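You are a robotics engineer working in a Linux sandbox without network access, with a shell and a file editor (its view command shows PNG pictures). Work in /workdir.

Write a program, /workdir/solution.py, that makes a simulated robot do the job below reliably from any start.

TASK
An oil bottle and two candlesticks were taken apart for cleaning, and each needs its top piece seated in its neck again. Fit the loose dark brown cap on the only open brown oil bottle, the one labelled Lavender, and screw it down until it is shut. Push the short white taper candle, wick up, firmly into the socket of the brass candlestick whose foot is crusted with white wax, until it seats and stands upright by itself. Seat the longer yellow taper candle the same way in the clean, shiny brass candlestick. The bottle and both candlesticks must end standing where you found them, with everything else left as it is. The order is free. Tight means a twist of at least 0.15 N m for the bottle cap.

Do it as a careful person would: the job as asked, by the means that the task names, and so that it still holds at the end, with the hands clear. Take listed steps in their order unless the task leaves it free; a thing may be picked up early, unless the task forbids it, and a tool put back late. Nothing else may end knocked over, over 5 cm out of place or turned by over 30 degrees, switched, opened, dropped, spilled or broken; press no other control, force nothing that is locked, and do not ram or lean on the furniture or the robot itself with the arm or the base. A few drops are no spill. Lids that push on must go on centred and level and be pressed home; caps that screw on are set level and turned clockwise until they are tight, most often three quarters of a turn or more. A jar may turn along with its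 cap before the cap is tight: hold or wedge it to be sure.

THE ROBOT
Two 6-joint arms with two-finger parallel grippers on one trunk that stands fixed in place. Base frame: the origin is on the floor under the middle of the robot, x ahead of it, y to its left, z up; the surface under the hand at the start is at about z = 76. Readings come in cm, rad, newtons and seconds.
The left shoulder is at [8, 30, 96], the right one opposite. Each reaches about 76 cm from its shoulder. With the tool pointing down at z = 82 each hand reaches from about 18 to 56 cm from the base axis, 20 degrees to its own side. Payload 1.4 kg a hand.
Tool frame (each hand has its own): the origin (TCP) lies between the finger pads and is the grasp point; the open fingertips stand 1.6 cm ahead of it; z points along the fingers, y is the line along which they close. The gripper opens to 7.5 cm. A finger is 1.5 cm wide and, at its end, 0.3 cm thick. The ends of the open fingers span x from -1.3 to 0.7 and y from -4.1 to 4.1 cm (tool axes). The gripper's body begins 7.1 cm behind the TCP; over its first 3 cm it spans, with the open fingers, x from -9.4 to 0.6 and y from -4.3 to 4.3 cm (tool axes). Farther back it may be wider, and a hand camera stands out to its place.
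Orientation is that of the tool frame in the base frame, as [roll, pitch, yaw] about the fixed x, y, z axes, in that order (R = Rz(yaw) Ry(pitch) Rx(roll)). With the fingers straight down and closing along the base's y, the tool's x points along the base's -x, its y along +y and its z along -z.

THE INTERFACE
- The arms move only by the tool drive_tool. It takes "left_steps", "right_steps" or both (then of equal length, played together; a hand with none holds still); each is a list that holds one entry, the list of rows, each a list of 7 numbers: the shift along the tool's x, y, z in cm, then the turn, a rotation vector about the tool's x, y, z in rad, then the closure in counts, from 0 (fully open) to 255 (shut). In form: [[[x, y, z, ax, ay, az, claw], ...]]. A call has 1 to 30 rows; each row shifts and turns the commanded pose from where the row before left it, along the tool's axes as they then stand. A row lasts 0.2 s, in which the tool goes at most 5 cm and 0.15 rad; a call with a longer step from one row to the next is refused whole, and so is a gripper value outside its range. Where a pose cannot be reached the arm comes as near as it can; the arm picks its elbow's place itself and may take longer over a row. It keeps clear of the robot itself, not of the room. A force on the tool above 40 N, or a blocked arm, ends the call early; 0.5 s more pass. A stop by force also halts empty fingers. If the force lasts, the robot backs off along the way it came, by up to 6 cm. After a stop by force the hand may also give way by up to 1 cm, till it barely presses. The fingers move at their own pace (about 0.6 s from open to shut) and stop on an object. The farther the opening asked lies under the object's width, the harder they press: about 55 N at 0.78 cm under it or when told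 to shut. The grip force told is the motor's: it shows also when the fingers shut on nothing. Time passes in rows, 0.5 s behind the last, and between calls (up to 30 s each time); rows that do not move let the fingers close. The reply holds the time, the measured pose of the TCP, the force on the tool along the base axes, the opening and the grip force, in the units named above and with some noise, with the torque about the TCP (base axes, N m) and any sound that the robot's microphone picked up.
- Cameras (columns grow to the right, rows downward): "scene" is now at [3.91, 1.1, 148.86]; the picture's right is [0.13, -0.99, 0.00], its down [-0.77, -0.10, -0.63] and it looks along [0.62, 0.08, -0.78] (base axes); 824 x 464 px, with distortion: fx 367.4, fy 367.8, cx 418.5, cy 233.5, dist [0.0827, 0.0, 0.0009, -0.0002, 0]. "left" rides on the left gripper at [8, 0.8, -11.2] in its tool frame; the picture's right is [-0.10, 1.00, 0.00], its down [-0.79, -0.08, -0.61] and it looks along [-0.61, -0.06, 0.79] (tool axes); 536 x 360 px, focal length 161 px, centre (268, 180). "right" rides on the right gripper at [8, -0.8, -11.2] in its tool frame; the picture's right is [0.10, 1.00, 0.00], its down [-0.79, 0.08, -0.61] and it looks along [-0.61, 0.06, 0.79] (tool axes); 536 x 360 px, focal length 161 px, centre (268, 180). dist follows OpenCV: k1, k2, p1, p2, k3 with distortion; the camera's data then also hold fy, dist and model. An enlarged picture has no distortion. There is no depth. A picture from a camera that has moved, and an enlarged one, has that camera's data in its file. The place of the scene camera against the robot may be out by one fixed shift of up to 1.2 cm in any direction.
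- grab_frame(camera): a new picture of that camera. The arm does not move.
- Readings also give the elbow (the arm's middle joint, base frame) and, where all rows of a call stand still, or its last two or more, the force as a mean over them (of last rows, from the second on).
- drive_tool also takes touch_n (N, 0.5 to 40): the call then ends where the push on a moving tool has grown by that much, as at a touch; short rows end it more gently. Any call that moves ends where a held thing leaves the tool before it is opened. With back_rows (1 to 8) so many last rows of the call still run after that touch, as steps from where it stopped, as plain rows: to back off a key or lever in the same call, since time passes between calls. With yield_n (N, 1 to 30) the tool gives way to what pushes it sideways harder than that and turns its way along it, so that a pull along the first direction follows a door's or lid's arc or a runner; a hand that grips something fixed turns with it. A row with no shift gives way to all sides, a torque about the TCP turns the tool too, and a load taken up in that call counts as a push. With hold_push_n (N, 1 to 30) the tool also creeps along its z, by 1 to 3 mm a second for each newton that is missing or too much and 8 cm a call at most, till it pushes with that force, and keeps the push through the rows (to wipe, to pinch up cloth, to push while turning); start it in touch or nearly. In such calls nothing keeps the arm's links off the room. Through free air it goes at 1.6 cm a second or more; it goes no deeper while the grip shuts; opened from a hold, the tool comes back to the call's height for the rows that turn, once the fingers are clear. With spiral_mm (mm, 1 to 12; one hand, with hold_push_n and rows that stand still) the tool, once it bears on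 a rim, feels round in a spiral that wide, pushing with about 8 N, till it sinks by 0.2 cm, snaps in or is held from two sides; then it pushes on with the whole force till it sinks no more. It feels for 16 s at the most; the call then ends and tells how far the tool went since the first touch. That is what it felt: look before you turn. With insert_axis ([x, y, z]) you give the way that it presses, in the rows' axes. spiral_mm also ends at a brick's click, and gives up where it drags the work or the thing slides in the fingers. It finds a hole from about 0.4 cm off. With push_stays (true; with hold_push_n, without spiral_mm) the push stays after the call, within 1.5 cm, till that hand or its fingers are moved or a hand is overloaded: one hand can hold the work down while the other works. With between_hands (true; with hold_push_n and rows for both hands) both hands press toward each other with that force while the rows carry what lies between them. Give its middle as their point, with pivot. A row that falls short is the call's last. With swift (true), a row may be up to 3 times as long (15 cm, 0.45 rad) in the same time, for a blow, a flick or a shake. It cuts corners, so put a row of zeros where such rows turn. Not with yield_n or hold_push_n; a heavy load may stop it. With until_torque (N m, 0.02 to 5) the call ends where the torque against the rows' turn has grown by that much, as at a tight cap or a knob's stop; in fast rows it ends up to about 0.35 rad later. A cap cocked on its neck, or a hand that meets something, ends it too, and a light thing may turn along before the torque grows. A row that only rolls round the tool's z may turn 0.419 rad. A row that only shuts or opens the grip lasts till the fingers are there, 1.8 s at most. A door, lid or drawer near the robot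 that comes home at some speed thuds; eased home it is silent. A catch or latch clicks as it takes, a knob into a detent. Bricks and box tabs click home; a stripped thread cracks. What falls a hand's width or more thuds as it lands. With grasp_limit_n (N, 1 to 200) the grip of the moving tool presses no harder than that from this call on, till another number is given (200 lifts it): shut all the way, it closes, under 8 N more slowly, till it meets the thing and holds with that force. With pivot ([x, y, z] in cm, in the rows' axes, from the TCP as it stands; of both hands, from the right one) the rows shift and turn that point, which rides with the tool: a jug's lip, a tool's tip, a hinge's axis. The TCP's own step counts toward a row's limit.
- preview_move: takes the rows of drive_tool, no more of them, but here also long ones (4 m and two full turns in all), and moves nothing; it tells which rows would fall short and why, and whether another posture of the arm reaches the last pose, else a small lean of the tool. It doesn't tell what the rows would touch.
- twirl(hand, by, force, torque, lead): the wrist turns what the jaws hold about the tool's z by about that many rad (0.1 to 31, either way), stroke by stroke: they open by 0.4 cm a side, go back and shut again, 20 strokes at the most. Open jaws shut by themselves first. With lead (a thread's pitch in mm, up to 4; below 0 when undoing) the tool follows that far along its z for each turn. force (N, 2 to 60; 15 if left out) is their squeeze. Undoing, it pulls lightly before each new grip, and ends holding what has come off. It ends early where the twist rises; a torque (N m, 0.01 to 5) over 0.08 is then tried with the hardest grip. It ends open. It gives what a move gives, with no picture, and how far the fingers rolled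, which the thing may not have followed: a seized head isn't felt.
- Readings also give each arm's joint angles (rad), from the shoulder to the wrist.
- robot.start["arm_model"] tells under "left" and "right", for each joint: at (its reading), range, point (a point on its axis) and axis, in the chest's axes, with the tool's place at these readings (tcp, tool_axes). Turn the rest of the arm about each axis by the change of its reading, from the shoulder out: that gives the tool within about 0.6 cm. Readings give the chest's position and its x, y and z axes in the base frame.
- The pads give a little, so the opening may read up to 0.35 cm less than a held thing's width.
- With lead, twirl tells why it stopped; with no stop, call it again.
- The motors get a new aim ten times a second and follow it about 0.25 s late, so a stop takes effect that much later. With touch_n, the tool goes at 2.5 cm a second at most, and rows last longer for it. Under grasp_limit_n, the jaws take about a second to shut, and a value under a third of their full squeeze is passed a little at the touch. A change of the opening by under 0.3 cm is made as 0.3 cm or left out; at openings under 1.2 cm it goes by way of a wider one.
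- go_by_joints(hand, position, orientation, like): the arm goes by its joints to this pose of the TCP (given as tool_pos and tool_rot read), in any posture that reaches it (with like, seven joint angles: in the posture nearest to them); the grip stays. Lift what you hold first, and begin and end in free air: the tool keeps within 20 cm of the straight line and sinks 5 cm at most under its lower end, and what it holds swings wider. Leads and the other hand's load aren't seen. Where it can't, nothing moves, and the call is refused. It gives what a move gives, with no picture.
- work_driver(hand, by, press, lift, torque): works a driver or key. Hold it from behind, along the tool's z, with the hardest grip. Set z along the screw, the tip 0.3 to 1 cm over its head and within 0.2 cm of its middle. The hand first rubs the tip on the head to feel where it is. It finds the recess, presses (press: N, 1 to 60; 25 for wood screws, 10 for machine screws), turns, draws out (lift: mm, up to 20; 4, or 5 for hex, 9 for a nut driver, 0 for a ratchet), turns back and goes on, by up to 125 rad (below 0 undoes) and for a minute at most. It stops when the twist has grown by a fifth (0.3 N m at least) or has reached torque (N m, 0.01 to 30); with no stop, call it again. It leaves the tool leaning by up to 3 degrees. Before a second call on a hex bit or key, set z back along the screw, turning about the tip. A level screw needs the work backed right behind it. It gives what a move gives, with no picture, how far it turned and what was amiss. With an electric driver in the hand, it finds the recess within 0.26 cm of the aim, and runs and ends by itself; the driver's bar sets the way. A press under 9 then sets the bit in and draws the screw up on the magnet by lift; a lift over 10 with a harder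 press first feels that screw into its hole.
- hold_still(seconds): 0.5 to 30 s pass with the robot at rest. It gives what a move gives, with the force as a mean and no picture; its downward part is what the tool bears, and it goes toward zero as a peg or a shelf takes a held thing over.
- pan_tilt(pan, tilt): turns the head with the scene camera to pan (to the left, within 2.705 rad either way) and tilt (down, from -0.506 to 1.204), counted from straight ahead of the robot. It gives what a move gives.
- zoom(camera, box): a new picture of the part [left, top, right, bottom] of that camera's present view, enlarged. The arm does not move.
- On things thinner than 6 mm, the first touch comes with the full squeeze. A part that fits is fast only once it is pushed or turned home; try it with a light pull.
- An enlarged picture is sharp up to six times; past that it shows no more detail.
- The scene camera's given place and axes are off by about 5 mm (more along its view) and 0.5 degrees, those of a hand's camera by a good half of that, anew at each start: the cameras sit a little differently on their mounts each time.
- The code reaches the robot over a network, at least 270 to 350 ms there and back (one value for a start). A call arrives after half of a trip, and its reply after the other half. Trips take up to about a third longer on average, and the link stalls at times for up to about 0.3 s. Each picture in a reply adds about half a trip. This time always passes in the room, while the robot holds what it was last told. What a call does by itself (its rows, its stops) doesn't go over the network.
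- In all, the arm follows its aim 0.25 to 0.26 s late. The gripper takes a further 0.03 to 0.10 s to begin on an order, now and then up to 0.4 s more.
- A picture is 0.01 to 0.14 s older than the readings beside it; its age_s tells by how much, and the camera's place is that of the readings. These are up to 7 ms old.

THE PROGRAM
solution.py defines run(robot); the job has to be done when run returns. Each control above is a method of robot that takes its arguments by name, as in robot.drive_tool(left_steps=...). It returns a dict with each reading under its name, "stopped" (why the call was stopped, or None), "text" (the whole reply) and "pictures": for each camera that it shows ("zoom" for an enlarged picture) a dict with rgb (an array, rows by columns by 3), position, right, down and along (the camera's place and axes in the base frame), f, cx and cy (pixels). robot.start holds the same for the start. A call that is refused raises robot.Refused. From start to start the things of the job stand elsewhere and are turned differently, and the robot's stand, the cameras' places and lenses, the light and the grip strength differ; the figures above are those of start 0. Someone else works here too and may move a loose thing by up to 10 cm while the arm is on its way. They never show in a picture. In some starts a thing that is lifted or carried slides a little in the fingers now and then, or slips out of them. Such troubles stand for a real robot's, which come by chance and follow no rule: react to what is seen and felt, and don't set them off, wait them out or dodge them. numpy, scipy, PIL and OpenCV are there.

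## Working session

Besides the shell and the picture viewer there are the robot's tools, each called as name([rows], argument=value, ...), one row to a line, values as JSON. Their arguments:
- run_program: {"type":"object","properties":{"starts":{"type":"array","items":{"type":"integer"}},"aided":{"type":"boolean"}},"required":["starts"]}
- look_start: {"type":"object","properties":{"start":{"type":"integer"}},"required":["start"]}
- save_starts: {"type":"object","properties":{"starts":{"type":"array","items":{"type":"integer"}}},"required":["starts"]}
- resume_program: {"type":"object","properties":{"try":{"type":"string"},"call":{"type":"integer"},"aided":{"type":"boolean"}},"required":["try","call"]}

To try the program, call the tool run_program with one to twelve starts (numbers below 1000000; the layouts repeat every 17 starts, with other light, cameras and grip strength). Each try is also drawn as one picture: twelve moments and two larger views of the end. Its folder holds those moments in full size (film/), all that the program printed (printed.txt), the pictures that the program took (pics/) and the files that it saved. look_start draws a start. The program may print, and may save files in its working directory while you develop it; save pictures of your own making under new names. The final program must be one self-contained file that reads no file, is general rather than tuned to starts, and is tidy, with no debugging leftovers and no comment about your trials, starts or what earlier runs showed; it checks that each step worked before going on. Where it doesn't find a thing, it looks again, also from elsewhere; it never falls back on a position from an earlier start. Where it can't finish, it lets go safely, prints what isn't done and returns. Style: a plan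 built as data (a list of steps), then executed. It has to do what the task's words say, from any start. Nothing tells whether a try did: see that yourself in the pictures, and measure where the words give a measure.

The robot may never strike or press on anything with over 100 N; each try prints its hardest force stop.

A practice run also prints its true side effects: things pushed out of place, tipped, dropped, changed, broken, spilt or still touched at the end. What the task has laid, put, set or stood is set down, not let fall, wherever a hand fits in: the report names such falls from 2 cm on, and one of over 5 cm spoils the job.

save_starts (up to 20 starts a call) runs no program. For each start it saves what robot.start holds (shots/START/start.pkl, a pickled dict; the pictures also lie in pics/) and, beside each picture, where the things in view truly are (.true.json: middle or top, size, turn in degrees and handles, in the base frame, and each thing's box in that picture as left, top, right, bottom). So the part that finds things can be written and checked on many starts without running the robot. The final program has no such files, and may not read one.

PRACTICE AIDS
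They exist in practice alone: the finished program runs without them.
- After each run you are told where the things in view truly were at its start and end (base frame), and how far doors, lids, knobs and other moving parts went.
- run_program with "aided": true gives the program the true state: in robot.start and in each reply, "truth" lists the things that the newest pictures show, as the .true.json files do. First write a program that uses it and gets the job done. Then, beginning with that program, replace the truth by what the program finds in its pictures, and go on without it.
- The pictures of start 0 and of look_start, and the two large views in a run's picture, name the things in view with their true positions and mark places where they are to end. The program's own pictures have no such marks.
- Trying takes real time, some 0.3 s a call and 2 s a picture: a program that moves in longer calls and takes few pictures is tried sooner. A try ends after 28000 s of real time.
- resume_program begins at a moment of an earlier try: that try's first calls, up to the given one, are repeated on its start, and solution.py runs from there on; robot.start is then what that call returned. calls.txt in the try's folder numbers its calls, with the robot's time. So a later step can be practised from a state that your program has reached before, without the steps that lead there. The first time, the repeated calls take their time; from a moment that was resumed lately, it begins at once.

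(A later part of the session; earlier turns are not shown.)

```bash
cd /workdir && cat p3_job.py
```

```text
# ---------------------------------------------------------------- room to move

FINGER_BALLS = np.array([(0, 1.3, 0.3), (0, 0, 0.5), (-1.4, 0, 0.4), (0, -2, 0.7), (-1.6, -2, 0.7),
                         (-3.1, -2, 0.7), (-0.4, -4.4, 1.1), (-2.8, -4.4, 1.1), (-5.1, -4.4, 1.1),
                         (-0.6, -6.3, 1.2), (-4.4, -6.3, 1.2), (-8.3, -6.3, 1.2)])  # x, z, radius
HAND_BALLS = np.array([(x, y, -8.8, 1.9) for x in (-7.8, -4.4, -1) for y in (-3.2, 0, 3.2)]
                      + [(-4.4, 0, -12.5, 3.5), (4, 0, -11.5, 1.2), (8, 0, -11.2, 2.0)])


def arm_balls(arm, q, opening, load=()):
    """Spheres around the fingers, hand, forearm and load at these joint angles."""
    elbow, end, wrist, R = arm.chain(q)
    x, z, r = FINGER_BALLS.T
    balls = np.vstack([np.c_[x, sign * (opening / 2 + r), z, r] for sign in (-1, 1)]
                      + [HAND_BALLS, *load])
    balls[:, :3] = wrist + (TCP_FROM_WRIST + balls[:, :3]) @ R.T
    links = np.vstack([wrist, np.linspace(end, elbow, 6)])
    return np.vstack([balls, np.c_[links, np.full(len(links), 4.2)]])


def gap(balls, others):
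    """The least distance between two sets of spheres."""
    apart = np.linalg.norm(balls[:, None, :3] - others[:, :3], axis=-1)
    return (apart - balls[:, None, 3] - others[:, 3]).min()


def swung(start, end):
    """The shortest rotation that takes one direction to another."""
    normal = np.cross(start, end)
    return turned(normal * np.arctan2(np.linalg.norm(normal), start @ end)
                  / (np.linalg.norm(normal) + 1e-12))


def placing(thing, height, point, axis, spin=None):
    """The holder's pose that puts the thing's point at this height there, along that axis."""
    arm = thing.holder
    R = arm.R if spin is None else spin
    R = swung(R @ thing.where[1], axis) @ R
    return point - R @ (thing.where[0] + height * thing.where[1]), R


# ---------------------------------------------------------------- the job

# How far above each thing's foot the TCP grips it.
NECK_GRIP, BODY_GRIP, CAP_GRIP, TURN_GRIP, CANDLE_GRIP = 7.9, 1.5, 1.95, 1.6, 4.7
CAP_PITCH = rad(76)  # puts the wrist on the cap's axis
SEAT_PITCH = rad(32)  # of the hand that holds a candle upright
CAP_LOOSE, CAP_SHUT = 6.8, 6.4  # the cap's rim above the bottle's foot
BOTTLE_TOP = BOTTLE.part(3.5, 8)
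SOCKET_FLOOR = CANDLESTICK.height - 2.2
TIGHT = 0.35  # N m
RETRIES = 5

Step = namedtuple("Step", "what action done")
Part = namedtuple("Part", "name steps retreat")

# A piece comes leaning, so that its low edge catches first and centres it as it slides; then it
# is set straight. hover: the height from which the two are first looked at; moves: (forward, up,
# share of the lean, rows) for its foot; piece and base: what the hand's camera sees of the two;
# slack: how ill the piece's width tells its distance.
Hook = namedtuple("Hook", "lean hover moves piece base slack")
CAP_HOOK = Hook(rad(-14), 2.5, [(-0.4, 0.9, 1, 0), (-0.4, -0.3, 1, 4), (0.85, -0.4, 1, 5),
                                (0.8, -0.8, -0.2, 7), (0, -1.5, 0, 6)], CAP, BOTTLE_TOP, 0)
CANDLE_HOOK = Hook(rad(12), 3.5, [(-0.8, 0.9, 1, 0), (-0.8, -0.35, 1, 5), (0.3, -0.55, 1, 6),
                                  (0.2, -0.9, 0, 6), (-0.1, -1.3, 0, 3)], None, CANDLESTICK, 0.5)
NUDGES = (0, 0.35, -0.35, 0, 0.7, -0.7)  # along the line of sight, for one try after another


class Job:
    """What is known of the things, and the steps that act on them."""

    def __init__(self, robot):
        self.body = Body(robot)
        self.eyes = Eyes(self.body)
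        self.arms = self.body.left, self.body.right
        self.bottle, self.cap = Thing("oil bottle", BOTTLE), Thing("cap", CAP)
        self.white = Thing("white candle", taper(8.5, "white"))
        self.yellow = Thing("yellow candle", taper(13, "yellow"))
        self.waxy = Thing("waxy candlestick", CANDLESTICK)
        self.shiny = Thing("shiny candlestick", CANDLESTICK)
        self.things = [self.bottle, self.cap, self.white, self.yellow, self.waxy, self.shiny]
        self.unsure, self.fitted, self.checked = set(self.things), set(), set()
        self.capper = self.keeper = self.keeping = None
        self.table_reaches = np.inf
        self.tight = False

    # ------------------------------------------------------------ moving about

    def other(self, arm):
        return self.arms[arm is self.arms[0]]

    def held(self, arm):
        return [thing for thing in self.things if thing.holder is arm]

    def load(self, arm):
        """Spheres around what the arm holds, in its tool's axes."""
        balls = [thing.balls() for thing in self.held(arm)]
        return [np.c_[(b[:, :3] - arm.p) @ arm.R, b[:, 3]] for b in balls]

    def obstacles(self, arm, but=None):
        other = self.other(arm)
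        return np.vstack([arm_balls(other, other.q, other.opening)]
                         + [thing.balls() for thing in self.things
                            if thing.where and thing.holder is not arm and thing is not but])

    @staticmethod
    def room(arm, q, obstacles, opening, load=()):
        balls = arm_balls(arm, q, opening, load)
        bulky = balls[balls[:, 3] > 0.6]
        return min(gap(balls, obstacles), (bulky[:, 2] - bulky[:, 3]).min() - TABLE + 0.5)

    def travel(self, arm, p, R, speed=14.0):
        """Swings the arm to a pose by the first way that keeps clear of everything."""
        goal = arm.reachable(arm.joints(p, R))
        obstacles, load = self.obstacles(arm), self.load(arm)

        def room(path):
            return min(self.room(arm, q, obstacles, arm.opening, load) for q in path)

        def aside(p, R, up, back):
            q = arm.joints(p + up * UP - back * unit(at_height(p - arm.base, 0)), R)
            return np.clip(q, JOINT_LOW + 0.1, JOINT_HIGH - 0.1)

        ways = [[]]
        for up, back in ((4, 0), (3, 7), (9, 0), (9, 9), (16, 4), (16, 14)):
            first, last = aside(arm.p, arm.R, up, back), aside(p, R, up, back)
            ways += [[first], [last], [first, last]]
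        wanted, paths = min(2.5, room([arm.q, goal])) - 0.3, []
        for way in ways:
            stops = [arm.q, *way, goal]
            paths.append([q for a, b in zip(stops, stops[1:]) for q in arm.swing_path(a, b, speed)])
            if room(paths[-1]) >= wanted:
                break
        path = max(paths, key=room)
        if room(path) < min(wanted, 0.3):
            raise Trouble(f"the {arm.side} arm has no clear way to {np.round(p, 1)}")
        arm.follow(path)

    @staticmethod
    def parking(arm):
        heading = rad(50) * arm.sign
        return at_height(arm.base + 32 * level(heading), TABLE + 22), attitude(heading, rad(70))

    def park(self, *arms):
        """Takes empty hands out to their sides, out of the head's view of the things."""
        for arm in arms:
            p, R = self.parking(arm)
            if not self.held(arm) and np.linalg.norm(arm.p - p) > 3:
                self.travel(arm, p, R, 20)

    # ------------------------------------------------------------ taking and leaving

    def grip_cost(self, arm, p, R, opening, obstacles):
        """What speaks against a grip: joints near their limits, and things in the way."""
        qs = [arm.joints(at, R) for at in (p, p - 6 * R[:, 2], p + 3 * UP)]
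        leeway = min(map(arm.leeway, qs))
        if leeway < 0.1:
            return np.inf
        room = min(self.room(arm, q, obstacles, opening) for q in qs)
        return 20 * max(0, 0.25 - leeway) + 5 * max(0, 1.5 - room) + (50 if room < 0 else 0)

    def upright_grip(self, arm, thing, height, steepest, opening):
        """The best attitude for taking a standing thing from above."""
        p, obstacles = thing.at(height), self.obstacles(arm, but=thing)
        options = [((steepest - pitch) / 10 + abs(turn) / 15,
                    attitude(heading_of(p - arm.base) + rad(turn), rad(pitch)))
                   for pitch in range(steepest, 29, -5) for turn in (0, -15, 15, -30, 30, -50, 50)]
        cost, R = min(((cost + self.grip_cost(arm, p, R, opening, obstacles), R)
                       for cost, R in options), key=lambda option: option[0])
        if cost > 50:
            raise Trouble(f"there is no way to take the {thing.name}")
        return R

    def close_in(self, arm, thing, grip, opening, standoff=6.0, astray=1.3):
        """Brings the open fingers around a thing by sight; grip() gives the pose for its place."""
        arm.fingers(opening)
        p, R = grip()
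        self.travel(arm, p - standoff * R[:, 2], R)
        self.eyes.look(arm, thing, doubt(astray, 4))
        p, R = grip()
        arm.follow(arm.line_path(arm.q, p - 0.6 * standoff * R[:, 2], R)
                   + arm.line_path(arm.joints(p - 0.6 * standoff * R[:, 2], R), p, R, 5))
        self.eyes.look(arm, thing, doubt(0.4, 3))
        p, R = grip()
        if np.linalg.norm(p - arm.p) > 0.15:
            arm.line(p, R, speed=3)

    @staticmethod
    def shut_on(arm, thing, force, width):
        if abs(arm.fingers(0, force) - width) > 0.45:
            raise Trouble(f"the fingers shut to {arm.opening:.1f} cm, not on the {thing.name}")

    def pick_up(self, arm, thing, grip, opening, force, width):
        self.close_in(arm, thing, grip, opening)
        self.shut_on(arm, thing, force, width)
        thing.home = thing.at(0), thing.axis, arm.R
        thing.pass_to(arm)
        arm.line(arm.p + 3 * UP, speed=5)
        self.still_held(thing)

    @staticmethod
    def still_held(thing):
        if thing.holder.opening < 1:
            raise Trouble(f"the {thing.name} has slipped from the fingers")

    def let_go(self, arm, opening, back=6.0):
        """Opens the fingers and draws the hand back along them."""
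        for thing in self.held(arm):
            thing.pass_to(None)
        arm.fingers(opening)
        arm.line(arm.p - back * arm.R[:, 2], arm.R, speed=6)

    def set_down(self, thing, foot, axis, R, look=None):
        """Lowers a held thing until the table bears it, and lets go."""
        arm = thing.holder
        self.travel(arm, *placing(thing, 0, foot + 2.5 * UP, axis, R), speed=10)
        self.still_held(thing)
        if look:
            with suppress(Trouble):
                look()
        for depth in (0.4, 0.8, 1.2):
            arm.line(*placing(thing, 0, foot - depth * UP, axis, R), speed=3, free=False)
            if arm.p[2] - arm.aim()[0][2] > 0.25:
                break
        self.let_go(arm, arm.opening + 2.8)

    # ------------------------------------------------------------ finding

    def need(self, *things):
        """Makes sure of where these things are, and of what else may have been moved."""
        if self.unsure.isdisjoint(things):
            return
        self.park(*self.arms)
        self.eyes.turn_head(0, 0.98)
        for thing in self.things:
            if thing.where and thing in self.unsure:
                with suppress(Trouble):
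                    thing.rest()
                    self.eyes.look(None, thing, ON_TABLE)
                    self.unsure.remove(thing)
        for arm in self.lookouts():
            if self.unsure:
                self.search(arm)
            if self.unsure.isdisjoint(things):
                self.park(*self.arms)
                return
        missing = " and the ".join(thing.name for thing in things if thing in self.unsure)
        raise Trouble(f"the {missing} could not be found")

    def lookouts(self):
        """Aims one camera after another at the table: the head's, then each free hand's."""
        yield None
        for pan, tilt in ((0.3, 0.9), (-0.3, 1.1)):
            self.eyes.turn_head(pan, tilt)
            yield None
        for arm in self.arms:
            if not self.held(arm):
                self.travel(arm, np.array([42, 18 * arm.sign, TABLE + 27]),
                            attitude(rad(-15) * arm.sign, rad(85)))
                yield arm
                self.park(arm)

    def search(self, arm):
        """Searches all the table with one camera for the things whose place is not sure."""
        overview, found = self.eyes.overview(arm), {}
        if {self.waxy, self.shiny} & self.unsure:
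            sticks = self.eyes.search(arm, overview, CANDLESTICK, False, 2)
            for stick, waxy in ((self.waxy, True), (self.shiny, False)):
                alike = [seen for seen in sticks if is_waxy(*seen) == waxy]
                found[stick] = alike if len(alike) == 1 else []
        for thing in (self.bottle, self.cap, self.white, self.yellow):
            if thing in self.unsure:
                found[thing] = self.eyes.search(arm, overview, thing.shape,
                                                thing in (self.white, self.yellow))
        for thing, seen in found.items():
            if seen and thing in self.unsure:
                thing.place(*seen[0][:2])
                self.unsure.remove(thing)
                self.table_reaches = min(self.table_reaches, thing.at(0)[0],
                                         thing.at(thing.shape.height)[0])

    # ------------------------------------------------------------ fitting one thing to another

    def hook(self, piece, base, way, nudge):
        """Works a held piece onto or into the base's mouth; tells how deep it has gone."""
        arm, spin = piece.holder, piece.holder.aim()[1]
        across = spin[:, 1]

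        def pose(forward, up, share):
            ahead = unit(np.cross(across, base.axis))
            foot = base.at(base.shape.height) + (forward + nudge) * ahead + up * base.axis
            return placing(piece, 0, foot, turned(share * way.lean * across) @ base.axis, spin)

        start = np.array(way.moves[0][:3], float)
        arm.line(*pose(start[0], way.hover, 1))
        for in_hand, of_base in ((doubt(0.7, 6), doubt(1.2, 3)), (doubt(0.12, 2), doubt(0.3, 3))):
            self.still_held(piece)
            picture = self.eyes.picture(arm, [base.at(base.shape.height - 5), piece.at(2.5)], 1.8)
            self.eyes.find(picture, piece, in_hand, part=way.piece, slack=way.slack)
            self.eyes.find(picture, base, of_base, [piece], way.base)
            arm.line(*pose(*start), speed=4)
        arm.settle(0.15, 2)
        paths = []
        for *end, rows in way.moves[1:]:
            paths.append([arm.joints(*pose(*key)) for key in np.linspace(start, end, rows + 1)[1:]])
            start = end
        for path in paths:
            arm.follow(path, free=False)
        self.still_held(piece)
        return (base.at(base.shape.height) - piece.at(0)) @ base.axis

    # ------------------------------------------------------------ the bottle

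    def lift_bottle(self):
        bottle, cap = self.bottle, self.cap
        self.need(bottle, cap)
        arm = self.capper = min(self.arms, key=lambda arm: max(
            np.linalg.norm(bottle.at(0) - arm.base), np.linalg.norm(cap.at(0) - arm.base) + 12))
        self.keeper = self.other(arm)
        R = self.upright_grip(arm, bottle, NECK_GRIP, 65, 5.5)
< truncated lines 323-335 >
...  self.still_held(bottle)
        # The two arms' readings disagree a little, so the keeper goes by its own sight.
        seen, R = copy(bottle), attitude(rad(60) * arm.sign, rad(3))
        self.close_in(keeper, seen, lambda: (seen.at(BODY_GRIP) - 0.5 * R[:, 2],
                                             swung(UP, seen.axis) @ R), 7.5, 7, 1.8)
        self.shut_on(keeper, bottle, 200, 3.3)
        bottle.pass_to(keeper)
        self.keeping = keeper.aim()
        self.let_go(arm, 4.5)

    def hold_aside(self):
        """Takes the bottle out of the way to the cap's place, as upright as it is."""
        sign = self.capper.sign
        self.travel(self.keeper, np.array([38, -20 * sign, TABLE + 21]),
                    turned(rad(-40) * sign * UP) @ self.keeping[1], speed=10)
        self.still_held(self.bottle)

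    def keep_bottle(self):
        """Brings the bottle back to where it was handed over."""
        if np.linalg.norm(self.keeper.aim()[0] - self.keeping[0]) > 0.1:
            self.travel(self.keeper, *self.keeping, speed=10)
        self.still_held(self.bottle)

    def lift_cap(self):
        cap, arm = self.cap, self.capper
        self.hold_aside()
        self.need(cap)
        R = self.upright_grip(arm, cap, CAP_GRIP, 75, 5)
        self.pick_up(arm, cap, lambda: (cap.at(CAP_GRIP), swung(UP, cap.axis) @ R), 5, 45, 2.6)

    def fit_cap(self):
        cap, bottle, arm = self.cap, self.bottle, self.capper
        R, above = self.over_bottle(arm.R), self.keeping[0] + 9.5 * UP
        self.travel(arm, *placing(cap, 0, above + [-1, 7 * arm.sign, 0], UP, R))
        self.keep_bottle()
        self.travel(arm, *placing(cap, 0, bottle.at(BOTTLE.height + 3.5), UP, R), speed=8)
        for nudge in NUDGES:
            if (self.hook(cap, bottle, CAP_HOOK, nudge) > 0.6
                    and self.cap_height(arm) < CAP_LOOSE + 0.6):
                cap.pass_to(self.keeper)
                self.fitted.add(cap)
                return
            arm.line(arm.p + 3 * bottle.axis, speed=4)
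        raise Trouble("the cap does not go onto the neck")

    def cap_height(self, arm):
        """Looks at the capped bottle and tells how high the cap's rim is above its foot."""
        cap, bottle = self.cap, self.bottle
        picture = self.eyes.picture(arm, [bottle.at(3), bottle.at(9.3)], 2.2)
        self.eyes.find(picture, cap, doubt(0.6, 4))
        bottle.place(cap.at(0) - (cap.at(0) - bottle.at(0)) @ bottle.axis * bottle.axis, bottle.axis)
        self.eyes.find(picture, bottle, doubt(0.1, 2, height=0.6), [cap], BOTTLE_TOP)
        return (cap.at(0) - bottle.at(0)) @ bottle.axis

    def turn_about(self, point, axis, heading, free=True):
        """Turns the capper's hand about an axis through its TCP, to a heading."""
        arm = self.capper
        start = wrapped(heading_of(arm.aim()[1][:, 1]) - np.pi / 2)
        arm.follow([arm.joints(point, swung(UP, axis) @ attitude(h, CAP_PITCH)) for h in
                    np.linspace(start, heading, int(abs(heading - start) / 0.14) + 2)[1:]], free)

    def stroke(self):
        """Grips the cap and turns it clockwise, half a turn at most; tells the last twist."""
        cap, arm = self.cap, self.capper
        axis, first = self.bottle.axis, rad(70 if arm.sign > 0 else 118)
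        self.turn_about(cap.at(TURN_GRIP), axis, first)
        self.eyes.look(arm, cap, doubt(0.7, 4))
        point = cap.at(TURN_GRIP)
        arm.line(point, speed=3)
        self.shut_on(arm, cap, 35, 2.6)
        for heading in first - np.linspace(0, rad(188), 11)[1:]:
            self.turn_about(point - 0.3 * axis, axis, heading, free=False)
            twist = (arm.torque - self.keeper.torque) @ axis / 2
            if twist > TIGHT or arm.opening < 2.35:
                break
        arm.fingers(4.4)
        return twist

    def screw_cap(self):
        cap, bottle, arm = self.cap, self.bottle, self.capper
        R = self.over_bottle(attitude(0, CAP_PITCH))
        if arm.opening > 3:
            self.keep_bottle()
            self.close_in(arm, cap, lambda: (cap.at(TURN_GRIP), swung(UP, bottle.axis) @ R), 4.4, 4)
        arm.fingers(4.4)
        for _ in range(6):
            if self.stroke() > TIGHT:
                self.turn_about(cap.at(TURN_GRIP), bottle.axis, heading_of(R[:, 1]) - np.pi / 2)
                self.tight = self.cap_height(arm) < CAP_SHUT + 0.3
                break
        if not self.tight:
            raise Trouble("the cap does not screw down tight")
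        arm.line(arm.p - 4 * arm.R[:, 2])

    def take_back(self):
        bottle, cap, arm, keeper = self.bottle, self.cap, self.capper, self.keeper
        self.keep_bottle()
        R = self.over_bottle(bottle.home[2])
        thing, height, width = (cap, TURN_GRIP, 2.6) if cap in self.fitted else (
            bottle, NECK_GRIP, 1.85)
        self.close_in(arm, thing, lambda: (thing.at(height), swung(UP, bottle.axis) @ R), 5.5, 4)
        if cap in self.fitted and not self.tight and self.cap_height(arm) > CAP_LOOSE - 0.15:
            raise Trouble("the cap is too loose to carry the bottle by")
        self.shut_on(arm, thing, 200, width)
        for thing in self.held(keeper):
            thing.pass_to(arm)
        self.let_go(keeper, 7.5, back=8)
        self.park(keeper)

    def put_back(self):
        bottle, arm = self.bottle, self.capper
        self.set_down(bottle, *bottle.home, look=partial(self.cap_height, arm)
                      if self.cap in self.fitted else None)

    def check_bottle(self):
        bottle, cap = self.bottle, self.cap
        self.park(*self.arms)
        self.eyes.turn_head(0, 0.98)
        bottle.rest()
        picture = self.eyes.picture(None, [bottle.at(0), bottle.at(9)], 4)
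        self.eyes.find(picture, bottle, ON_TABLE, part=BOTTLE.part(0, 6.3))
        cap.place(bottle.at(CAP_SHUT), UP)
        self.eyes.find(picture, cap, doubt(0.2, 2))
        self.checked.add(bottle)

    # ------------------------------------------------------------ the candles

    def arm_for(self, candle, stick):
        self.need(candle, stick)
        return candle.holder or min(self.arms, key=lambda arm: sum(
            np.linalg.norm(thing.middle - arm.base) for thing in (candle, stick)))

    @staticmethod
    def raising_grip(foot, axis):
        """The grip on a lying candle from which the wrist can stand it wick up."""
        return foot + CANDLE_GRIP * axis + 0.75 * UP, attitude(heading_of(axis), SEAT_PITCH + np.pi / 2)

    def lies_ready(self, candle, stick):
        if candle.holder or candle in self.fitted:
            return True
        arm = self.arm_for(candle, stick)
        return self.grip_cost(arm, *self.raising_grip(candle.at(0), candle.axis), 5,
                              self.obstacles(arm, but=candle)) < 6

    def best_lie(self, arm, candle):
        """A grip on the candle and a free place where it can be laid ready for raising."""
        obstacles, half = self.obstacles(arm, but=candle), candle.shape.height / 2
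        wick = heading_of(candle.axis)
        grips = [((90 - pitch) / 10 + abs(along) + self.grip_cost(
                      arm, candle.at(half + along) + 0.75 * UP,
                      attitude(wick + flip, rad(pitch)), 4.5, obstacles), along, flip, rad(pitch))
                 for pitch in (90, 80, 70, 60, 50) for flip in (0, np.pi) for along in (0, -2, 2)]
        places = []
        for x, y, heading in product((4, 7, 10), (0, -5, 5, -10, 10), (85, -85, 70, -70, 100, -100)):
            middle = np.array([self.table_reaches + x, candle.middle[1] + y, candle.middle[2]])
            axis = level(rad(heading))
            body = np.array([np.r_[middle + h * axis, 1.1] for h in np.linspace(-half, half, 9)])
            cost = self.grip_cost(arm, *self.raising_grip(middle - half * axis, axis), 5, obstacles)
            cost += 3 * max(0, 3.5 - gap(body, obstacles)) + abs(x - 7) / 6 + abs(y) / 5
            places.append((cost + abs(abs(heading) - 85) / 30, middle, axis))
        options = []
        for (cost, along, flip, pitch), (more, middle, axis) in product(
                sorted(grips)[:8], sorted(places, key=lambda place: place[0])[:16]):
            p, R = middle + along * axis + 0.75 * UP, attitude(heading_of(axis) + flip, pitch)
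            options.append((cost + more + self.grip_cost(arm, p, R, 4.5, obstacles),
                            along, flip, pitch, middle, axis, R))
        cost, *best = min(options, key=lambda option: option[0])
        if cost > 50:
            raise Trouble(f"there is no way to turn the {candle.name}")
        return best

    def turn_candle(self, candle, stick):
        arm, half = self.arm_for(candle, stick), candle.shape.height / 2
        along, flip, pitch, middle, axis, R = self.best_lie(arm, candle)
        self.pick_up(arm, candle, lambda: (candle.at(half + along) + 0.75 * UP,
                                           attitude(heading_of(candle.axis) + flip, pitch)),
                     4.5, 200, 1.95)
        foot, lay, _ = candle.home
        self.set_down(candle, at_height(middle, (foot + half * lay)[2]) - half * axis, axis, R)

    def lift_candle(self, candle, stick):
        self.pick_up(self.arm_for(candle, stick), candle,
                     lambda: self.raising_grip(candle.at(0), candle.axis), 5, 200, 1.95)

    def seat_candle(self, candle, stick):
        arm = candle.holder
        heading = heading_of(stick.at(0) - arm.base)
        above = stick.at(CANDLESTICK.height + 3.5) - 4 * level(heading)
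        self.travel(arm, *placing(candle, 0, above, UP, attitude(heading, SEAT_PITCH)), speed=12)
        way = CANDLE_HOOK._replace(piece=candle.shape.part(0, 3.3, painted=False))
        for nudge in NUDGES:
            if self.hook(candle, stick, way, nudge) > 0.6:
                arm.line(*placing(candle, 0, stick.at(SOCKET_FLOOR - 0.2), stick.axis), speed=2,
                         free=False)
                if (candle.at(0) - stick.at(SOCKET_FLOOR)) @ stick.axis < 0.7:
                    break
            arm.line(arm.p + 2.5 * stick.axis, speed=4)
        else:
            raise Trouble(f"the {candle.name} does not go into its socket")
        arm.press(-10 * stick.axis, candle.at(0))
        self.fitted.add(candle)
        self.let_go(arm, 5.5, back=7)

    def check_candle(self, candle, stick):
        self.park(*self.arms)
        self.eyes.turn_head(0, 0.98)
        stick.rest()
        candle.place(stick.at(SOCKET_FLOOR), UP)
        picture = self.eyes.picture(None, [stick.at(5), candle.at(candle.shape.height)], 4)
        with suppress(Trouble):
            self.eyes.find(picture, stick, ON_TABLE, [candle])
            candle.place(stick.at(SOCKET_FLOOR), UP)
            self.eyes.find(picture, candle, doubt(0.15, 3, height=0.8), [stick],
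                           candle.shape.part(2.4, candle.shape.height))
            if (candle.at(0) - stick.at(SOCKET_FLOOR))[2] < 0.8 and candle.axis[2] > np.cos(rad(10)):
                self.checked |= {candle, stick}
                return
        self.unsure.add(candle)
        self.search(None)
        if candle not in self.unsure:
            self.fitted.remove(candle)
        raise Trouble(f"the {candle.name} is not seen standing in its socket")

    # ------------------------------------------------------------ the plan

    def plan(self):
        """The job's parts: their steps, and the steps that leave things safe if they fail."""
        bottle, cap, fitted, checked = self.bottle, self.cap, self.fitted, self.checked
        put_back = [
            Step("take the bottle back", self.take_back, lambda: bottle.holder is not self.keeper
                 or not bottle.holder),
            Step("put it back", self.put_back, lambda: not bottle.holder)]
        parts = [Part("capping the oil bottle", [
            Step("lift the bottle", self.lift_bottle, lambda: bottle.holder or self.tight),
            Step("hand it over", self.hand_over,
                 lambda: bottle.holder is self.keeper or self.tight),
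            Step("lift the cap", self.lift_cap, lambda: cap.holder or cap in fitted),
            Step("fit the cap", self.fit_cap, lambda: cap in fitted),
            Step("screw it tight", self.screw_cap, lambda: self.tight),
            *put_back,
            Step("check it", self.check_bottle, lambda: bottle in checked)], put_back)]
        for candle, stick in ((self.white, self.waxy), (self.yellow, self.shiny)):
            parts.append(Part(f"seating the {candle.name}", [
                Step("lay it ready", partial(self.turn_candle, candle, stick),
                     partial(self.lies_ready, candle, stick)),
                Step("lift it", partial(self.lift_candle, candle, stick),
                     lambda candle=candle: candle.holder or candle in fitted),
                Step("seat it", partial(self.seat_candle, candle, stick),
                     lambda candle=candle: candle in fitted),
                Step("check it", partial(self.check_candle, candle, stick),
                     lambda candle=candle: candle in checked)], []))
        return parts

    def free_hands(self):
        """Lays down or lets go of all but the bottle, and doubts every loose thing's place."""
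        for arm in self.arms:
            if arm.opening < 1:
                for thing in self.held(arm):
                    thing.holder = thing.where = None
                    self.fitted.discard(thing)
            if not self.held(arm) and np.linalg.norm(arm.p - self.parking(arm)[0]) > 3:
                with suppress(Trouble):
                    self.let_go(arm, max(arm.opening, 5.5))
        for piece in (self.cap, self.white, self.yellow):
            if piece.holder and piece not in self.fitted:
                piece.holder.line(piece.holder.p + 3 * UP)
                if piece is self.cap and self.bottle.holder:
                    self.hold_aside()
                self.set_down(piece, *piece.home)
        self.unsure = {thing for thing in self.things
                       if not thing.holder} - self.fitted - self.checked

    def carry_out(self, name, steps):
        """Takes the steps that are not done yet, starting over with free hands after trouble."""
        for _ in range(RETRIES):
            try:
                self.free_hands()
                for step in steps:
                    if not step.done():
                        print(f"{name}: {step.what}")
                        step.action()
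                return True
            except Trouble as trouble:
                print(f"{name}: {trouble}")
        return False


def run(robot):
    job, undone = Job(robot), []
    for part in job.plan():
        if not job.carry_out(part.name, part.steps):
            undone.append(part.name)
            job.carry_out(part.name, part.retreat)
    job.carry_out("clearing the hands", [Step("park", partial(job.park, *job.arms), lambda: False)])
    print("Not done: " + ", ".join(undone) if undone else "All done.")
```

```bash
cd /workdir && cat p1_motion.py; cat log.py; cat sum.sh show.sh v.py st.py
```

```text
"""Caps the lavender oil bottle and seats the two taper candles.

Lengths are in cm, angles in rad and forces in N, in the robot's base frame.
"""
from collections import namedtuple
from contextlib import suppress
from copy import copy
from functools import partial
from itertools import product

import cv2
import numpy as np
from scipy.spatial.transform import Rotation

TABLE = 76.0
UP = np.array([0.0, 0.0, 1.0])
rad = np.radians


class Trouble(Exception):
    """A step did not work out; the message says what was seen or felt."""


def unit(v):
    v = np.asarray(v, float)
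    return v / np.linalg.norm(v, axis=-1, keepdims=True)


def turned(vector):
    """The rotation matrix of a rotation vector."""
    return Rotation.from_rotvec(vector).as_matrix()


def turn_of(matrix):
    """The rotation vector of a rotation matrix."""
    return Rotation.from_matrix(matrix).as_rotvec()


def level(angle):
    """The horizontal unit vector with this heading."""
    return np.array([np.cos(angle), np.sin(angle), 0.0])


def heading_of(v):
    return np.arctan2(v[1], v[0])


def wrapped(angle):
    return (angle + np.pi) % (2 * np.pi) - np.pi


def at_height(p, z):
    return np.array([p[0], p[1], z], float)


def attitude(heading, pitch):
    """Tool axes with the fingers pitched down, closing level, and the camera underneath."""
    z = np.cos(pitch) * level(heading) - np.sin(pitch) * UP
    y = level(heading + np.pi / 2)
    return np.c_[np.cross(y, z), y, z]


# ---------------------------------------------------------------- the arms

UPPER_ARM, FOREARM, WRIST_LINK = 26.40, 25.23, 7.39
ELBOW_BEND = 0.240
TCP_FROM_WRIST = np.array([4.37, 0.0, 16.64])
JOINT_LOW = np.array([-2.58, -1.535, 0.28, -1.535, 0.035, -2.059])
JOINT_HIGH = np.array([2.58, 2.059, 3.054, 1.535, 3.106, 2.059])
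STIFFNESS = np.array([80.0, 80.0, 80.0, 10.0, 10.0, 10.0])       # N m per rad
FRICTION_LAG = np.array([5.0, 13.0, 7.0, 5.0, 5.0, 6.0]) * 1e-3  # rad
FULL_OPENING = 7.5


class Arm:
    """One arm: its kinematics, its readings, and moves that make up for joint friction."""

    def __init__(self, body, side):
        self.body, self.side = body, side
        self.sign = 1 if side == "left" else -1
        self.base = np.array([6.0, 30.0 * self.sign, 96.0])
        self.read(body.robot.start)
        self.start_afresh()
        self.claw = 0.0
        self.lag = np.array([-FRICTION_LAG, FRICTION_LAG])

    def read(self, reply):
        self.p = np.array(reply[self.side + "_tool_pos"], float)
        self.R = Rotation.from_euler("xyz", reply[self.side + "_tool_rot"]).as_matrix()
        self.force = np.array(reply[self.side + "_force"], float)
        self.torque = np.array(reply[self.side + "_torque"], float)
        self.opening = reply[self.side + "_gripper_width"]
        self.q = self.joints(self.p, self.R)

    def start_afresh(self):
        """At the start and after any stop, the arm aims where it stands."""
        self.command, self.goal, self.way = (self.p, self.R), self.q, np.zeros(6)

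    def joints(self, p, R):
        """Joint angles for a tool pose; the elbow's is out of range if that is too far."""
        wrist = p - R @ TCP_FROM_WRIST - self.base
        yaw = heading_of(wrist)
        out, side, z = level(yaw), level(yaw + np.pi / 2), R[:, 2]
        link = unit(z - (z @ side) * side)
        x0 = np.cross(side, link)
        roll = np.arctan2(R[:, 0] @ np.cross(z, x0), R[:, 0] @ x0)
        end = wrist - WRIST_LINK * link
        r, h = end @ out - 2.0, end[2]
        cosine = (r * r + h * h - UPPER_ARM ** 2 - FOREARM ** 2) / (2 * UPPER_ARM * FOREARM)
        bend = np.arccos(max(cosine, -1)) if cosine < 1 else -np.arccosh(cosine)
        rise = np.arctan2(h, r) + np.arctan2(FOREARM * np.sin(bend),
                                             UPPER_ARM + FOREARM * np.cos(bend))
        pitch = np.arctan2(-link[2], link @ out)
        return np.array([-self.sign * yaw, np.pi / 2 - rise, bend + ELBOW_BEND,
                         pitch + rise - bend - ELBOW_BEND,
                         np.pi / 2 + self.sign * np.arcsin(np.clip(z @ side, -1, 1)),
                         -self.sign * roll])

    def chain(self, q):
        """Elbow, end of the forearm, wrist and tool axes at these joint angles."""
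        yaw = -self.sign * q[0]
        out, side = level(yaw), level(yaw + np.pi / 2)
        rise = np.pi / 2 - q[1]
        upper, fore, link = (np.cos(a) * out + np.sin(a) * UP for a in
                             (rise, rise - q[2] + ELBOW_BEND, rise - q[2] - q[3]))
        elbow = self.base + 2.0 * out + UPPER_ARM * upper
        end = elbow + FOREARM * fore
        swing, roll = self.sign * (q[4] - np.pi / 2), -self.sign * q[5]
        z = np.cos(swing) * link + np.sin(swing) * side
        x0 = np.cross(side, link)
        x = np.cos(roll) * x0 + np.sin(roll) * np.cross(z, x0)
        return elbow, end, end + WRIST_LINK * link, np.c_[x, np.cross(z, x), z]

    def pose(self, q):
        _, _, wrist, R = self.chain(q)
        return wrist + R @ TCP_FROM_WRIST, R

    def jacobian(self, q):
        """Shift (m) and turn of the tool for each joint's turn."""
        p, R = self.pose(q)
        moved = [self.pose(q + step) for step in np.eye(6) * 1e-5]
        return np.array([np.r_[(p2 - p) / 100, turn_of(R2 @ R.T)] for p2, R2 in moved]).T / 1e-5

    @staticmethod
    def leeway(q):
        """How far the joints are from their nearest limit."""
        return min(np.min(q - JOINT_LOW), np.min(JOINT_HIGH - q))

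    def reachable(self, q):
        """These joint angles, eased back within their limits if they are just beyond."""
        if self.leeway(q) < -0.15:
            raise Trouble(f"the {self.side} arm does not reach {np.round(self.pose(q)[0], 1)}")
        return np.clip(q, JOINT_LOW + 0.02, JOINT_HIGH - 0.02)

    def send(self, commands, **options):
        """Plays joint commands, a row each; tells why it was stopped, if it was."""
        rows = []
        p, R = self.command
        for q in commands:
            p2, R2 = self.pose(np.clip(q, JOINT_LOW + 0.005, JOINT_HIGH - 0.005))
            turn = turn_of(R.T @ R2)
            n = int(max(np.linalg.norm(p2 - p) / 4.9, np.linalg.norm(turn) / 0.148)) + 1
            for k in range(n):
                shift = (R @ turned(turn * k / n)).T @ (p2 - p) / n
                rows.append([float(v) for v in (*shift, *turn / n, self.claw)])
            p, R = p2, R2
        self.command = (p, R)
        for first in range(0, len(rows), 30):
            steps = {self.side + "_steps": [rows[first:first + 30]]}
            reply = self.body.call("drive_tool", **steps, **options)
            if reply["stopped"]:
                return reply["stopped"]
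        return None

    def lead(self):
        """What has to be added to the joint angles to overcome friction."""
        return self.lag.mean(0) + self.way * (self.lag[1] - self.lag[0]) / 2

    def commands(self, path, last):
        """The commands that take the joints along a path against their friction."""
        commands = []
        for q in path:
            moving = np.abs(q - last) > 4e-4
            self.way = np.where(moving, np.sign(q - last), self.way)
            last = np.where(moving, q, last)
            commands.append(q + self.lead())
        self.goal = path[-1]
        return commands

    def follow(self, path, free=True):
        """Goes along joint angles. Moves in free air also teach each joint's lag."""
        path = [self.reachable(q) for q in path]
        stopped = self.send(self.commands(path, self.q if free else self.goal))
        if stopped:
            raise Trouble(f"the {self.side} arm was stopped: {stopped}")
        if free and self.p[2] > TABLE + 3:
            miss = np.clip(self.goal - self.q, -0.02, 0.02)
            for row, way in enumerate((-1, 1)):
                self.lag[row] += np.where(self.way == way, 0.4 * miss, 0)

    def press(self, force, point):
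        """Bears on a point with this force for a moment, by aiming each joint beyond its place."""
        wrench = np.r_[force, np.cross(point - self.p, force) / 100]
        beyond = self.jacobian(self.q).T @ wrench / STIFFNESS
        q = self.q
        self.send([q + share * beyond for share in
                   np.r_[np.linspace(0.1, 1, 7), 1, 1, 1, np.linspace(0.8, 0, 5)]])
        self.goal, self.way = q, np.zeros(6)

    def eased(self, q0, q1, speed):
        """Shares of the way between two postures, one a row, slow at both ends."""
        (p0, R0), (p1, R1) = self.pose(q0), self.pose(q1)
        length = max(np.linalg.norm(p1 - p0), 25 * np.linalg.norm(turn_of(R1 @ R0.T)),
                     25 * np.abs(q1 - q0).max())
        n = int(length / (0.2 * speed) + min(length, 2.0)) + 1
        t = np.arange(1, n + 1) / n
        return t - 0.6 * np.sin(2 * np.pi * t) / (2 * np.pi)

    def swing_path(self, q0, q1, speed=12.0):
        return [q0 + s * (q1 - q0) for s in self.eased(q0, q1, speed)]

    def line_path(self, q0, p1, R1, speed=8.0):
        p0, R0 = self.pose(q0)
        turn = turn_of(R1 @ R0.T)
        return [self.joints(p0 + s * (p1 - p0), turned(s * turn) @ R0)
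                for s in self.eased(q0, self.joints(p1, R1), speed)]

    def aim(self):
        return self.pose(self.goal)

    def line(self, p, R=None, speed=8.0, free=True):
        """Takes the TCP straight to p."""
        R = self.aim()[1] if R is None else R
        self.follow(self.line_path(self.q if free else self.goal, p, R, speed), free)

    def settle(self, within=0.1, tries=3):
        """Creeps up on the present goal until the readings agree with it."""
        for _ in range(tries):
            if np.linalg.norm(self.p - self.aim()[0]) < within:
                return
            self.follow([self.goal] * 2)

    def fingers(self, opening, force=200):
        """Sets the opening; zero shuts the fingers with the given force."""
        self.claw = 255 * (1 - opening / FULL_OPENING)
        self.send([self.joints(*self.command)], grasp_limit_n=force)
        return self.opening


class Body:
    """The robot, with both arms' readings kept up to date."""

    def __init__(self, robot):
        self.robot, self.reply = robot, robot.start
        self.left, self.right = Arm(self, "left"), Arm(self, "right")

    def call(self, control, **arguments):
        try:
            reply = getattr(self.robot, control)(**arguments)
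        except self.robot.Refused as refusal:
            raise Trouble(f"the robot refused {control}: {refusal}") from None
        if "left_tool_pos" in reply:
            self.reply = reply
            for arm in (self.left, self.right):
                arm.read(reply)
                if reply["stopped"]:
                    arm.start_afresh()
        return reply



# ======== development logging (not part of the final program)
import pickle,time,traceback,json,sys,io
np.set_printoptions(precision=2,suppress=True,linewidth=190)
DEV=json.load(open('/workdir/dev.json'))
TRUE={'oil bottle':'lavender oil bottle','cap':'bottle cap','white candle':'white taper candle','yellow candle':'yellow taper candle','waxy candlestick':'waxy candlestick','shiny candlestick':'brass candlestick'}
G=dict(n=0,truth={},pic=0,recs=[],job=None,quiet=False)
def say(*a):
    if not G['quiet']:print(*a)
_call=Body.call
def call(self,control,**a):
    G['n']+=1;r=_call(self,control,**a);G['pic']+=len(r.get('pictures',{}))
    for t in r.get('truth',[]):
        if 'centre' in t and (t['name']!='bottle cap' or t['centre'][0]<76):G['truth'][t['name']]=t
    ex=[l for l in r['text'].split('\n') if l and not l.startswith(('left_','right_','left joints','right joints','chest','head','time'))] if control=='drive_tool' else []
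    if r.get('stopped') or ex:print('   !',G['n'],str(r.get('stopped'))[:70],[e for e in ex if not e.startswith('stop')],self.left.p,self.right.p)
    return r
Body.call=call
def tr(name):
    t=G['truth'].get(TRUE[name]);return '' if not t else '%s y%d t%d'%(t['centre'],t['yaw'],t['tilt'])
_loc=Picture.locate
def locate(self,shape,foot,axis,d,others=()):
    s,f,a=_loc(self,shape,foot,axis,d,others)
    th=[x for x in G['job'].things if x.shape.h is shape.h or np.array_equal(x.shape.h,shape.h)];th=min(th,key=lambda x:np.linalg.norm(x.at(0)-foot) if x.where else 99)
    m=f+a*shape.height/2;T=G['truth'].get(TRUE[th.name])
    say('   %s%d %-13s %.2f mid %s moved %s lean %s turned %.1f | %s'%('$' if self.eye[2]>135 else '#',G['n'],th.name[:13],s,m,m-foot-axis*shape.height/2,np.degrees(a[:2]).round(1) if a[2]>.7 else np.degrees([heading_of(a),a[2]]).round(1),np.degrees(np.linalg.norm(np.cross(a,axis))),tr(th.name)))
    G['recs'].append(dict(n=G['n'],name=th.name,step=G.get('step'),eye=self.eye,f=self.f,centre=self.centre,foot=foot,axis=axis,doubt=d,shape=dict(shape.__dict__),others=[(o.name,o.at(0),o.axis) for o in others],out=(s,f,a),true=T))
    return s,f,a
Picture.locate=locate
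def wrap(cls,name,post):
    f=getattr(cls,name)
    def g(self,*a,**k):
        r=f(self,*a,**k);post(self,r,*a,**k);return r
    setattr(cls,name,g)
def pair(A):
    J=G['job'];return ('cap','oil bottle') if J.bottle.holder else ('white candle','waxy candlestick') if A.sign>0 else ('yellow candle','shiny candlestick')
_st=Job.still_held
def st(t):
    if t.holder.opening<1:print('   ! slipped',t.name,t.holder.p)
    _st(t)
Job.still_held=staticmethod(st)
wrap(Arm,'fingers',lambda A,r,o,force=200:o==0 and say('   grip',A.side,A.p,r))
wrap(Job,'stroke',lambda J,r:say('   stroke twist %.2f'%r,'heading',round(np.degrees(wrapped(heading_of(J.capper.R[:,1])-np.pi/2))),tr('cap'),tr('oil bottle')))
wrap(Arm,'press',lambda A,r,*a:say('   pressed',A.p,*map(tr,pair(A))))
wrap(Arm,'follow',lambda A,r,path,free=True:free or say('   ~contact',A.side,A.p,'off',A.p-A.aim()[0],*map(tr,pair(A))))
wrap(Job,'cap_height',lambda J,r,arm:say('   cap height %.2f'%r))
wrap(Job,'hook',lambda J,r,piece,*a:say('   hook depth %.2f'%r,*map(tr,pair(piece.holder))))
class Pk(pickle.Pickler):
    def persistent_id(s,o):
        if o is G['robot']:return 'robot'
        if isinstance(o,type) and globals().get(o.__name__) is o and o.__module__==Job.__module__:return o.__name__
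        for k in ('BOTTLE','CAP','CANDLESTICK'):
            if o is globals()[k]:return k
class Un(pickle.Unpickler):
    def persistent_load(s,k):return G['robot'] if k=='robot' else globals()[k]
def dump():
    J=G['job'];rep=J.body.reply;J.body.reply={'time_s':rep['time_s']}
    with open('state_%d.pkl'%G['n'],'wb') as f:Pk(f).dump((J.__dict__,G['n'],G['truth']))
    J.body.reply=rep
for nm in 'lift_bottle hand_over lift_cap fit_cap screw_cap take_back put_back check_bottle turn_candle lift_candle seat_candle check_candle search'.split():
    def mk(nm,f):
        def g(self,*a):
            G['step']=nm;print('--',nm,'call',G['n'],'t',self.body.reply['time_s'])
            if nm!='search':dump()
            try:return f(self,*a)
            except Trouble as e:
                if DEV.get('stop'):print('TROUBLE',e);dump();raise KeyboardInterrupt
                raise
        return g
    setattr(Job,nm,mk(nm,getattr(Job,nm)))
_init=Job.__init__
def init(self,robot):
    G['job']=self
    if DEV.get('resume'):
        d,G['n'],G['truth']=Un(open('/workdir/runs/%s/state_%d.pkl'%tuple(DEV['resume']),'rb')).load();self.__dict__.update(d)
        fh=self.free_hands
        def skip():del self.free_hands
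        self.free_hands=skip
    else:_init(self,robot)
Job.__init__=init
_plan=Job.plan
Job.plan=lambda J:[p for k,p in enumerate(_plan(J)) if k in DEV.get('parts',[0,1,2])]
_run=run
def run(robot):
    G['robot']=robot
    try:
        if DEV.get('exp'):exec(open('/workdir/'+DEV['exp']).read(),globals());experiment(Job(robot))
        else:_run(robot)
    except KeyboardInterrupt:pass
    except Exception:traceback.print_exc(file=sys.stdout)
    pickle.dump(G['recs'],open('recs.pkl','wb'));print('calls',G['n'],'pics',G['pic']);print('.'+' '*2500+'.')
#!/bin/bash
# sum.sh NNN : short summary of each start of a run
for d in /workdir/runs/$1_start*; do echo "== $(basename $d)"; python3 - $d <<'PY'
import sys,re
L=open(sys.argv[1]+'/printed.txt').read().split('\n');out=[];sc={};step=''
for l in L:
    if l.startswith('--'):step=l.split()[1]
    m=re.match(r'   #\d+ (.{13}) ([\d.-]+)',l)
    if m:k=step[:6]+'/'+m[1].split()[0][:3]+m[1].split()[-1][:4];sc[k]=min(sc.get(k,9),float(m[2]))
    elif 'hook depth' in l:out.append('hook '+l.split()[2])
    elif 'stroke twist' in l:out.append('tw '+l.split()[2])
    elif 'cap height' in l:out.append('h '+l.split()[2])
    elif l.startswith(('   !','TROUBLE','Not done','All done','calls','Traceback')) or re.match(r'\w*Error',l) or (re.match(r'(capping|seating|clearing)',l) and not re.search(r': (lift|hand|fit|screw|take|put|lay|seat|check|park)',l)):out.append('<'+step+'> '+re.sub(r"stopped in |the held thing | \(\w+ hand\)|; the comm.*? \[\]|the \w+ arm was stopped.*|(capping|seating) the [a-z ]+: ","",l.strip())[:120])
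print('; '.join(out));print('low:',{k:v for k,v in sc.items() if v<.5})
PY
done
#!/bin/bash
# show.sh run [from-pattern] [lines] [exclude regex]: log without head-camera lines
grep -vE '^(capping|seating|clearing).*: (lift|hand|fit|screw|take|put|lay|seat|check|park)' /workdir/runs/$1/printed.txt | grep -vE "${4:-^   [\$~]}" | sed -n "/${2:-.}/,\$p" | cut -c1-175 | grep -v '^ *$' | head -${3:-70}
# offline helpers for the vision
import json,time,glob,os,sys
exec(open('/workdir/p1_motion.py').read()+open('/workdir/p2_vision.py').read())
np.set_printoptions(precision=2,suppress=True,linewidth=190)
def load(path):
    d=json.load(open(path.replace('.png','.json')));d['rgb']=cv2.imread(path)[...,::-1];P=Picture(d,.41 if d["position"][2]<135 else np.inf);P.raw=d['rgb'];P.path=path;return P
def draw(P,items,k=2,im=None):
    if im is None:im=cv2.resize(P.raw[...,::-1].copy(),None,fx=k,fy=k,interpolation=cv2.INTER_CUBIC)
    for shape,foot,axis,col in items:
        _,px,n=P.edges(shape,np.array(foot,float),np.array(axis,float),.15)
        for u in px:cv2.circle(im,tuple(np.rint(((u+.5)*k-.5)*8).astype(int).tolist()),8,col,-1,cv2.LINE_AA,3)
    return im
def sheet(ims,cols,path,w=None):
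    w=w or ims[0].shape[1];ims=[cv2.resize(i,(w,int(i.shape[0]*w/i.shape[1])),interpolation=cv2.INTER_AREA) for i in ims];h=max(i.shape[0] for i in ims)
    S=np.zeros((h*((len(ims)+cols-1)//cols),w*cols,3),np.uint8)
    for k,i in enumerate(ims):S[k//cols*h:k//cols*h+i.shape[0],k%cols*w:k%cols*w+w]=i
    cv2.imwrite(path,S)
def label(im,t):cv2.putText(im,t,(8,26),0,.8,(0,255,255),2);return im
def tight(P,sh,f,a,others=()):
    _,px,n=P.edges(sh,f,a,.15,others);o,c=P.offsets(px,n,3);return np.mean(c*(np.exp(-o**2/2/.8**2)+.5*np.exp(-o**2/2/2.5**2)))/1.5
def calibrate(make,par,views,steps,doubt=np.array([1,1,1,.06,.06,.06])):
    """views: list of [P,foot0,axis0]"""
    sh=make(**par);poses=[P.locate(sh,f,a,doubt)[1:] for P,f,a in views]
    def ev(par):
        sh=make(**par);new=[P.fit(sh,po,(f,a),doubt)[1:] for (P,f,a),po in zip(views,poses)]
        return np.mean([tight(v[0],sh,*po) for v,po in zip(views,new)]),new
    best,poses=ev(par)
    for k in (1,.5,.25):
        for name,st in steps.items():
            for sg in (1,-1):
                moved=False
                while True:
                    p2=dict(par);p2[name]=round(par[name]+sg*k*st,3);s,new=ev(p2)
                    if s<=best:break
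                    best,poses,par,moved=s,new,p2,True
                if moved:break
        print(round(best,3),par,flush=True)
    return par,poses
import pickle
SH={'oil bottle':BOTTLE,'cap':CAP,'white candle':taper(8.5,'white'),'yellow candle':taper(13,'yellow'),'waxy candlestick':CANDLESTICK,'shiny candlestick':CANDLESTICK}
def recs(run):
    R=pickle.load(open(f'/workdir/runs/{run}/recs.pkl','rb'))
    J=[(p,json.load(open(p))) for p in sorted(glob.glob(f'/workdir/runs/{run}/pics/*zoom.json'))]
    for r in R:
        r['path']=min(J,key=lambda j:np.abs(np.array(j[1]['position'])-r['eye']).sum()+abs(j[1]['f']-r['f'])+(abs(j[1]['cx']-r['centre'][0])+abs(j[1]['cy']-r['centre'][1]) if 'centre' in r else 0))[0].replace('.json','.png')
    return R
def showrecs(run,ns,out,cols=3,w=536):
    R=recs(run);ims=[]
    for n in ns:
        rs=[r for r in R if r['n']==n]
        if not rs:continue
        P=load(rs[0]['path']);im=draw(P,[(SH[r['name']],r['out'][1],r['out'][2],(0,255,0)) for r in rs])
        ims.append(label(im,f"#{n} "+' '.join('%.2f'%r['out'][0] for r in rs)))
    sheet(ims,cols,out,w)

def shp(r):
    s=Shape.__new__(Shape);s.__dict__.update(r['shape']);return s
def oth(r):
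    out=[]
    for n,f,a in r['others']:t=Thing(n,SH[n]);t.place(f,a);out.append(t)
    return out
def crop(P,r,im,k=2,m=2.5,lo=0,hi=None,size=300):
    s,f,a=r['out'];hi=hi or SH[r['name']].height;px=P.project(np.array([f+lo*a,f+hi*a]))*k;c=px.mean(0);h=np.abs(px[0]-px[1]).max()/2+m*P.scale(f)*k
    M=np.array([[size/2/h,0,size/2-c[0]*size/2/h],[0,size/2/h,size/2-c[1]*size/2/h]]);return cv2.warpAffine(im,M,(size,size),flags=cv2.INTER_AREA)
import pickle,sys,glob,re,numpy as np
src=''.join(open(f'/workdir/{f}').read() for f in ('p1_motion.py','p2_vision.py','p3_job.py'));exec(src)
np.set_printoptions(precision=2,suppress=True,linewidth=190)
class Un(pickle.Unpickler):
    def persistent_load(s,k):return None if k=='robot' else globals()[k]
def state(run,n):return Un(open(f'/workdir/runs/{run}/state_{n}.pkl','rb')).load()[0]
if __name__=='__main__':
  for run in sys.argv[1:]:
    for n in sorted(int(re.findall(r'_(\d+).pkl',p)[0]) for p in glob.glob(f'/workdir/runs/{run}/state_*.pkl')):
        d=state(run,n)
        print(run,n,*[f"{a.side[0]} off {a.p-a.aim()[0]} lagmid {(a.lag.mean(0)*1e3).round().astype(int)}" for a in d['arms']])
```

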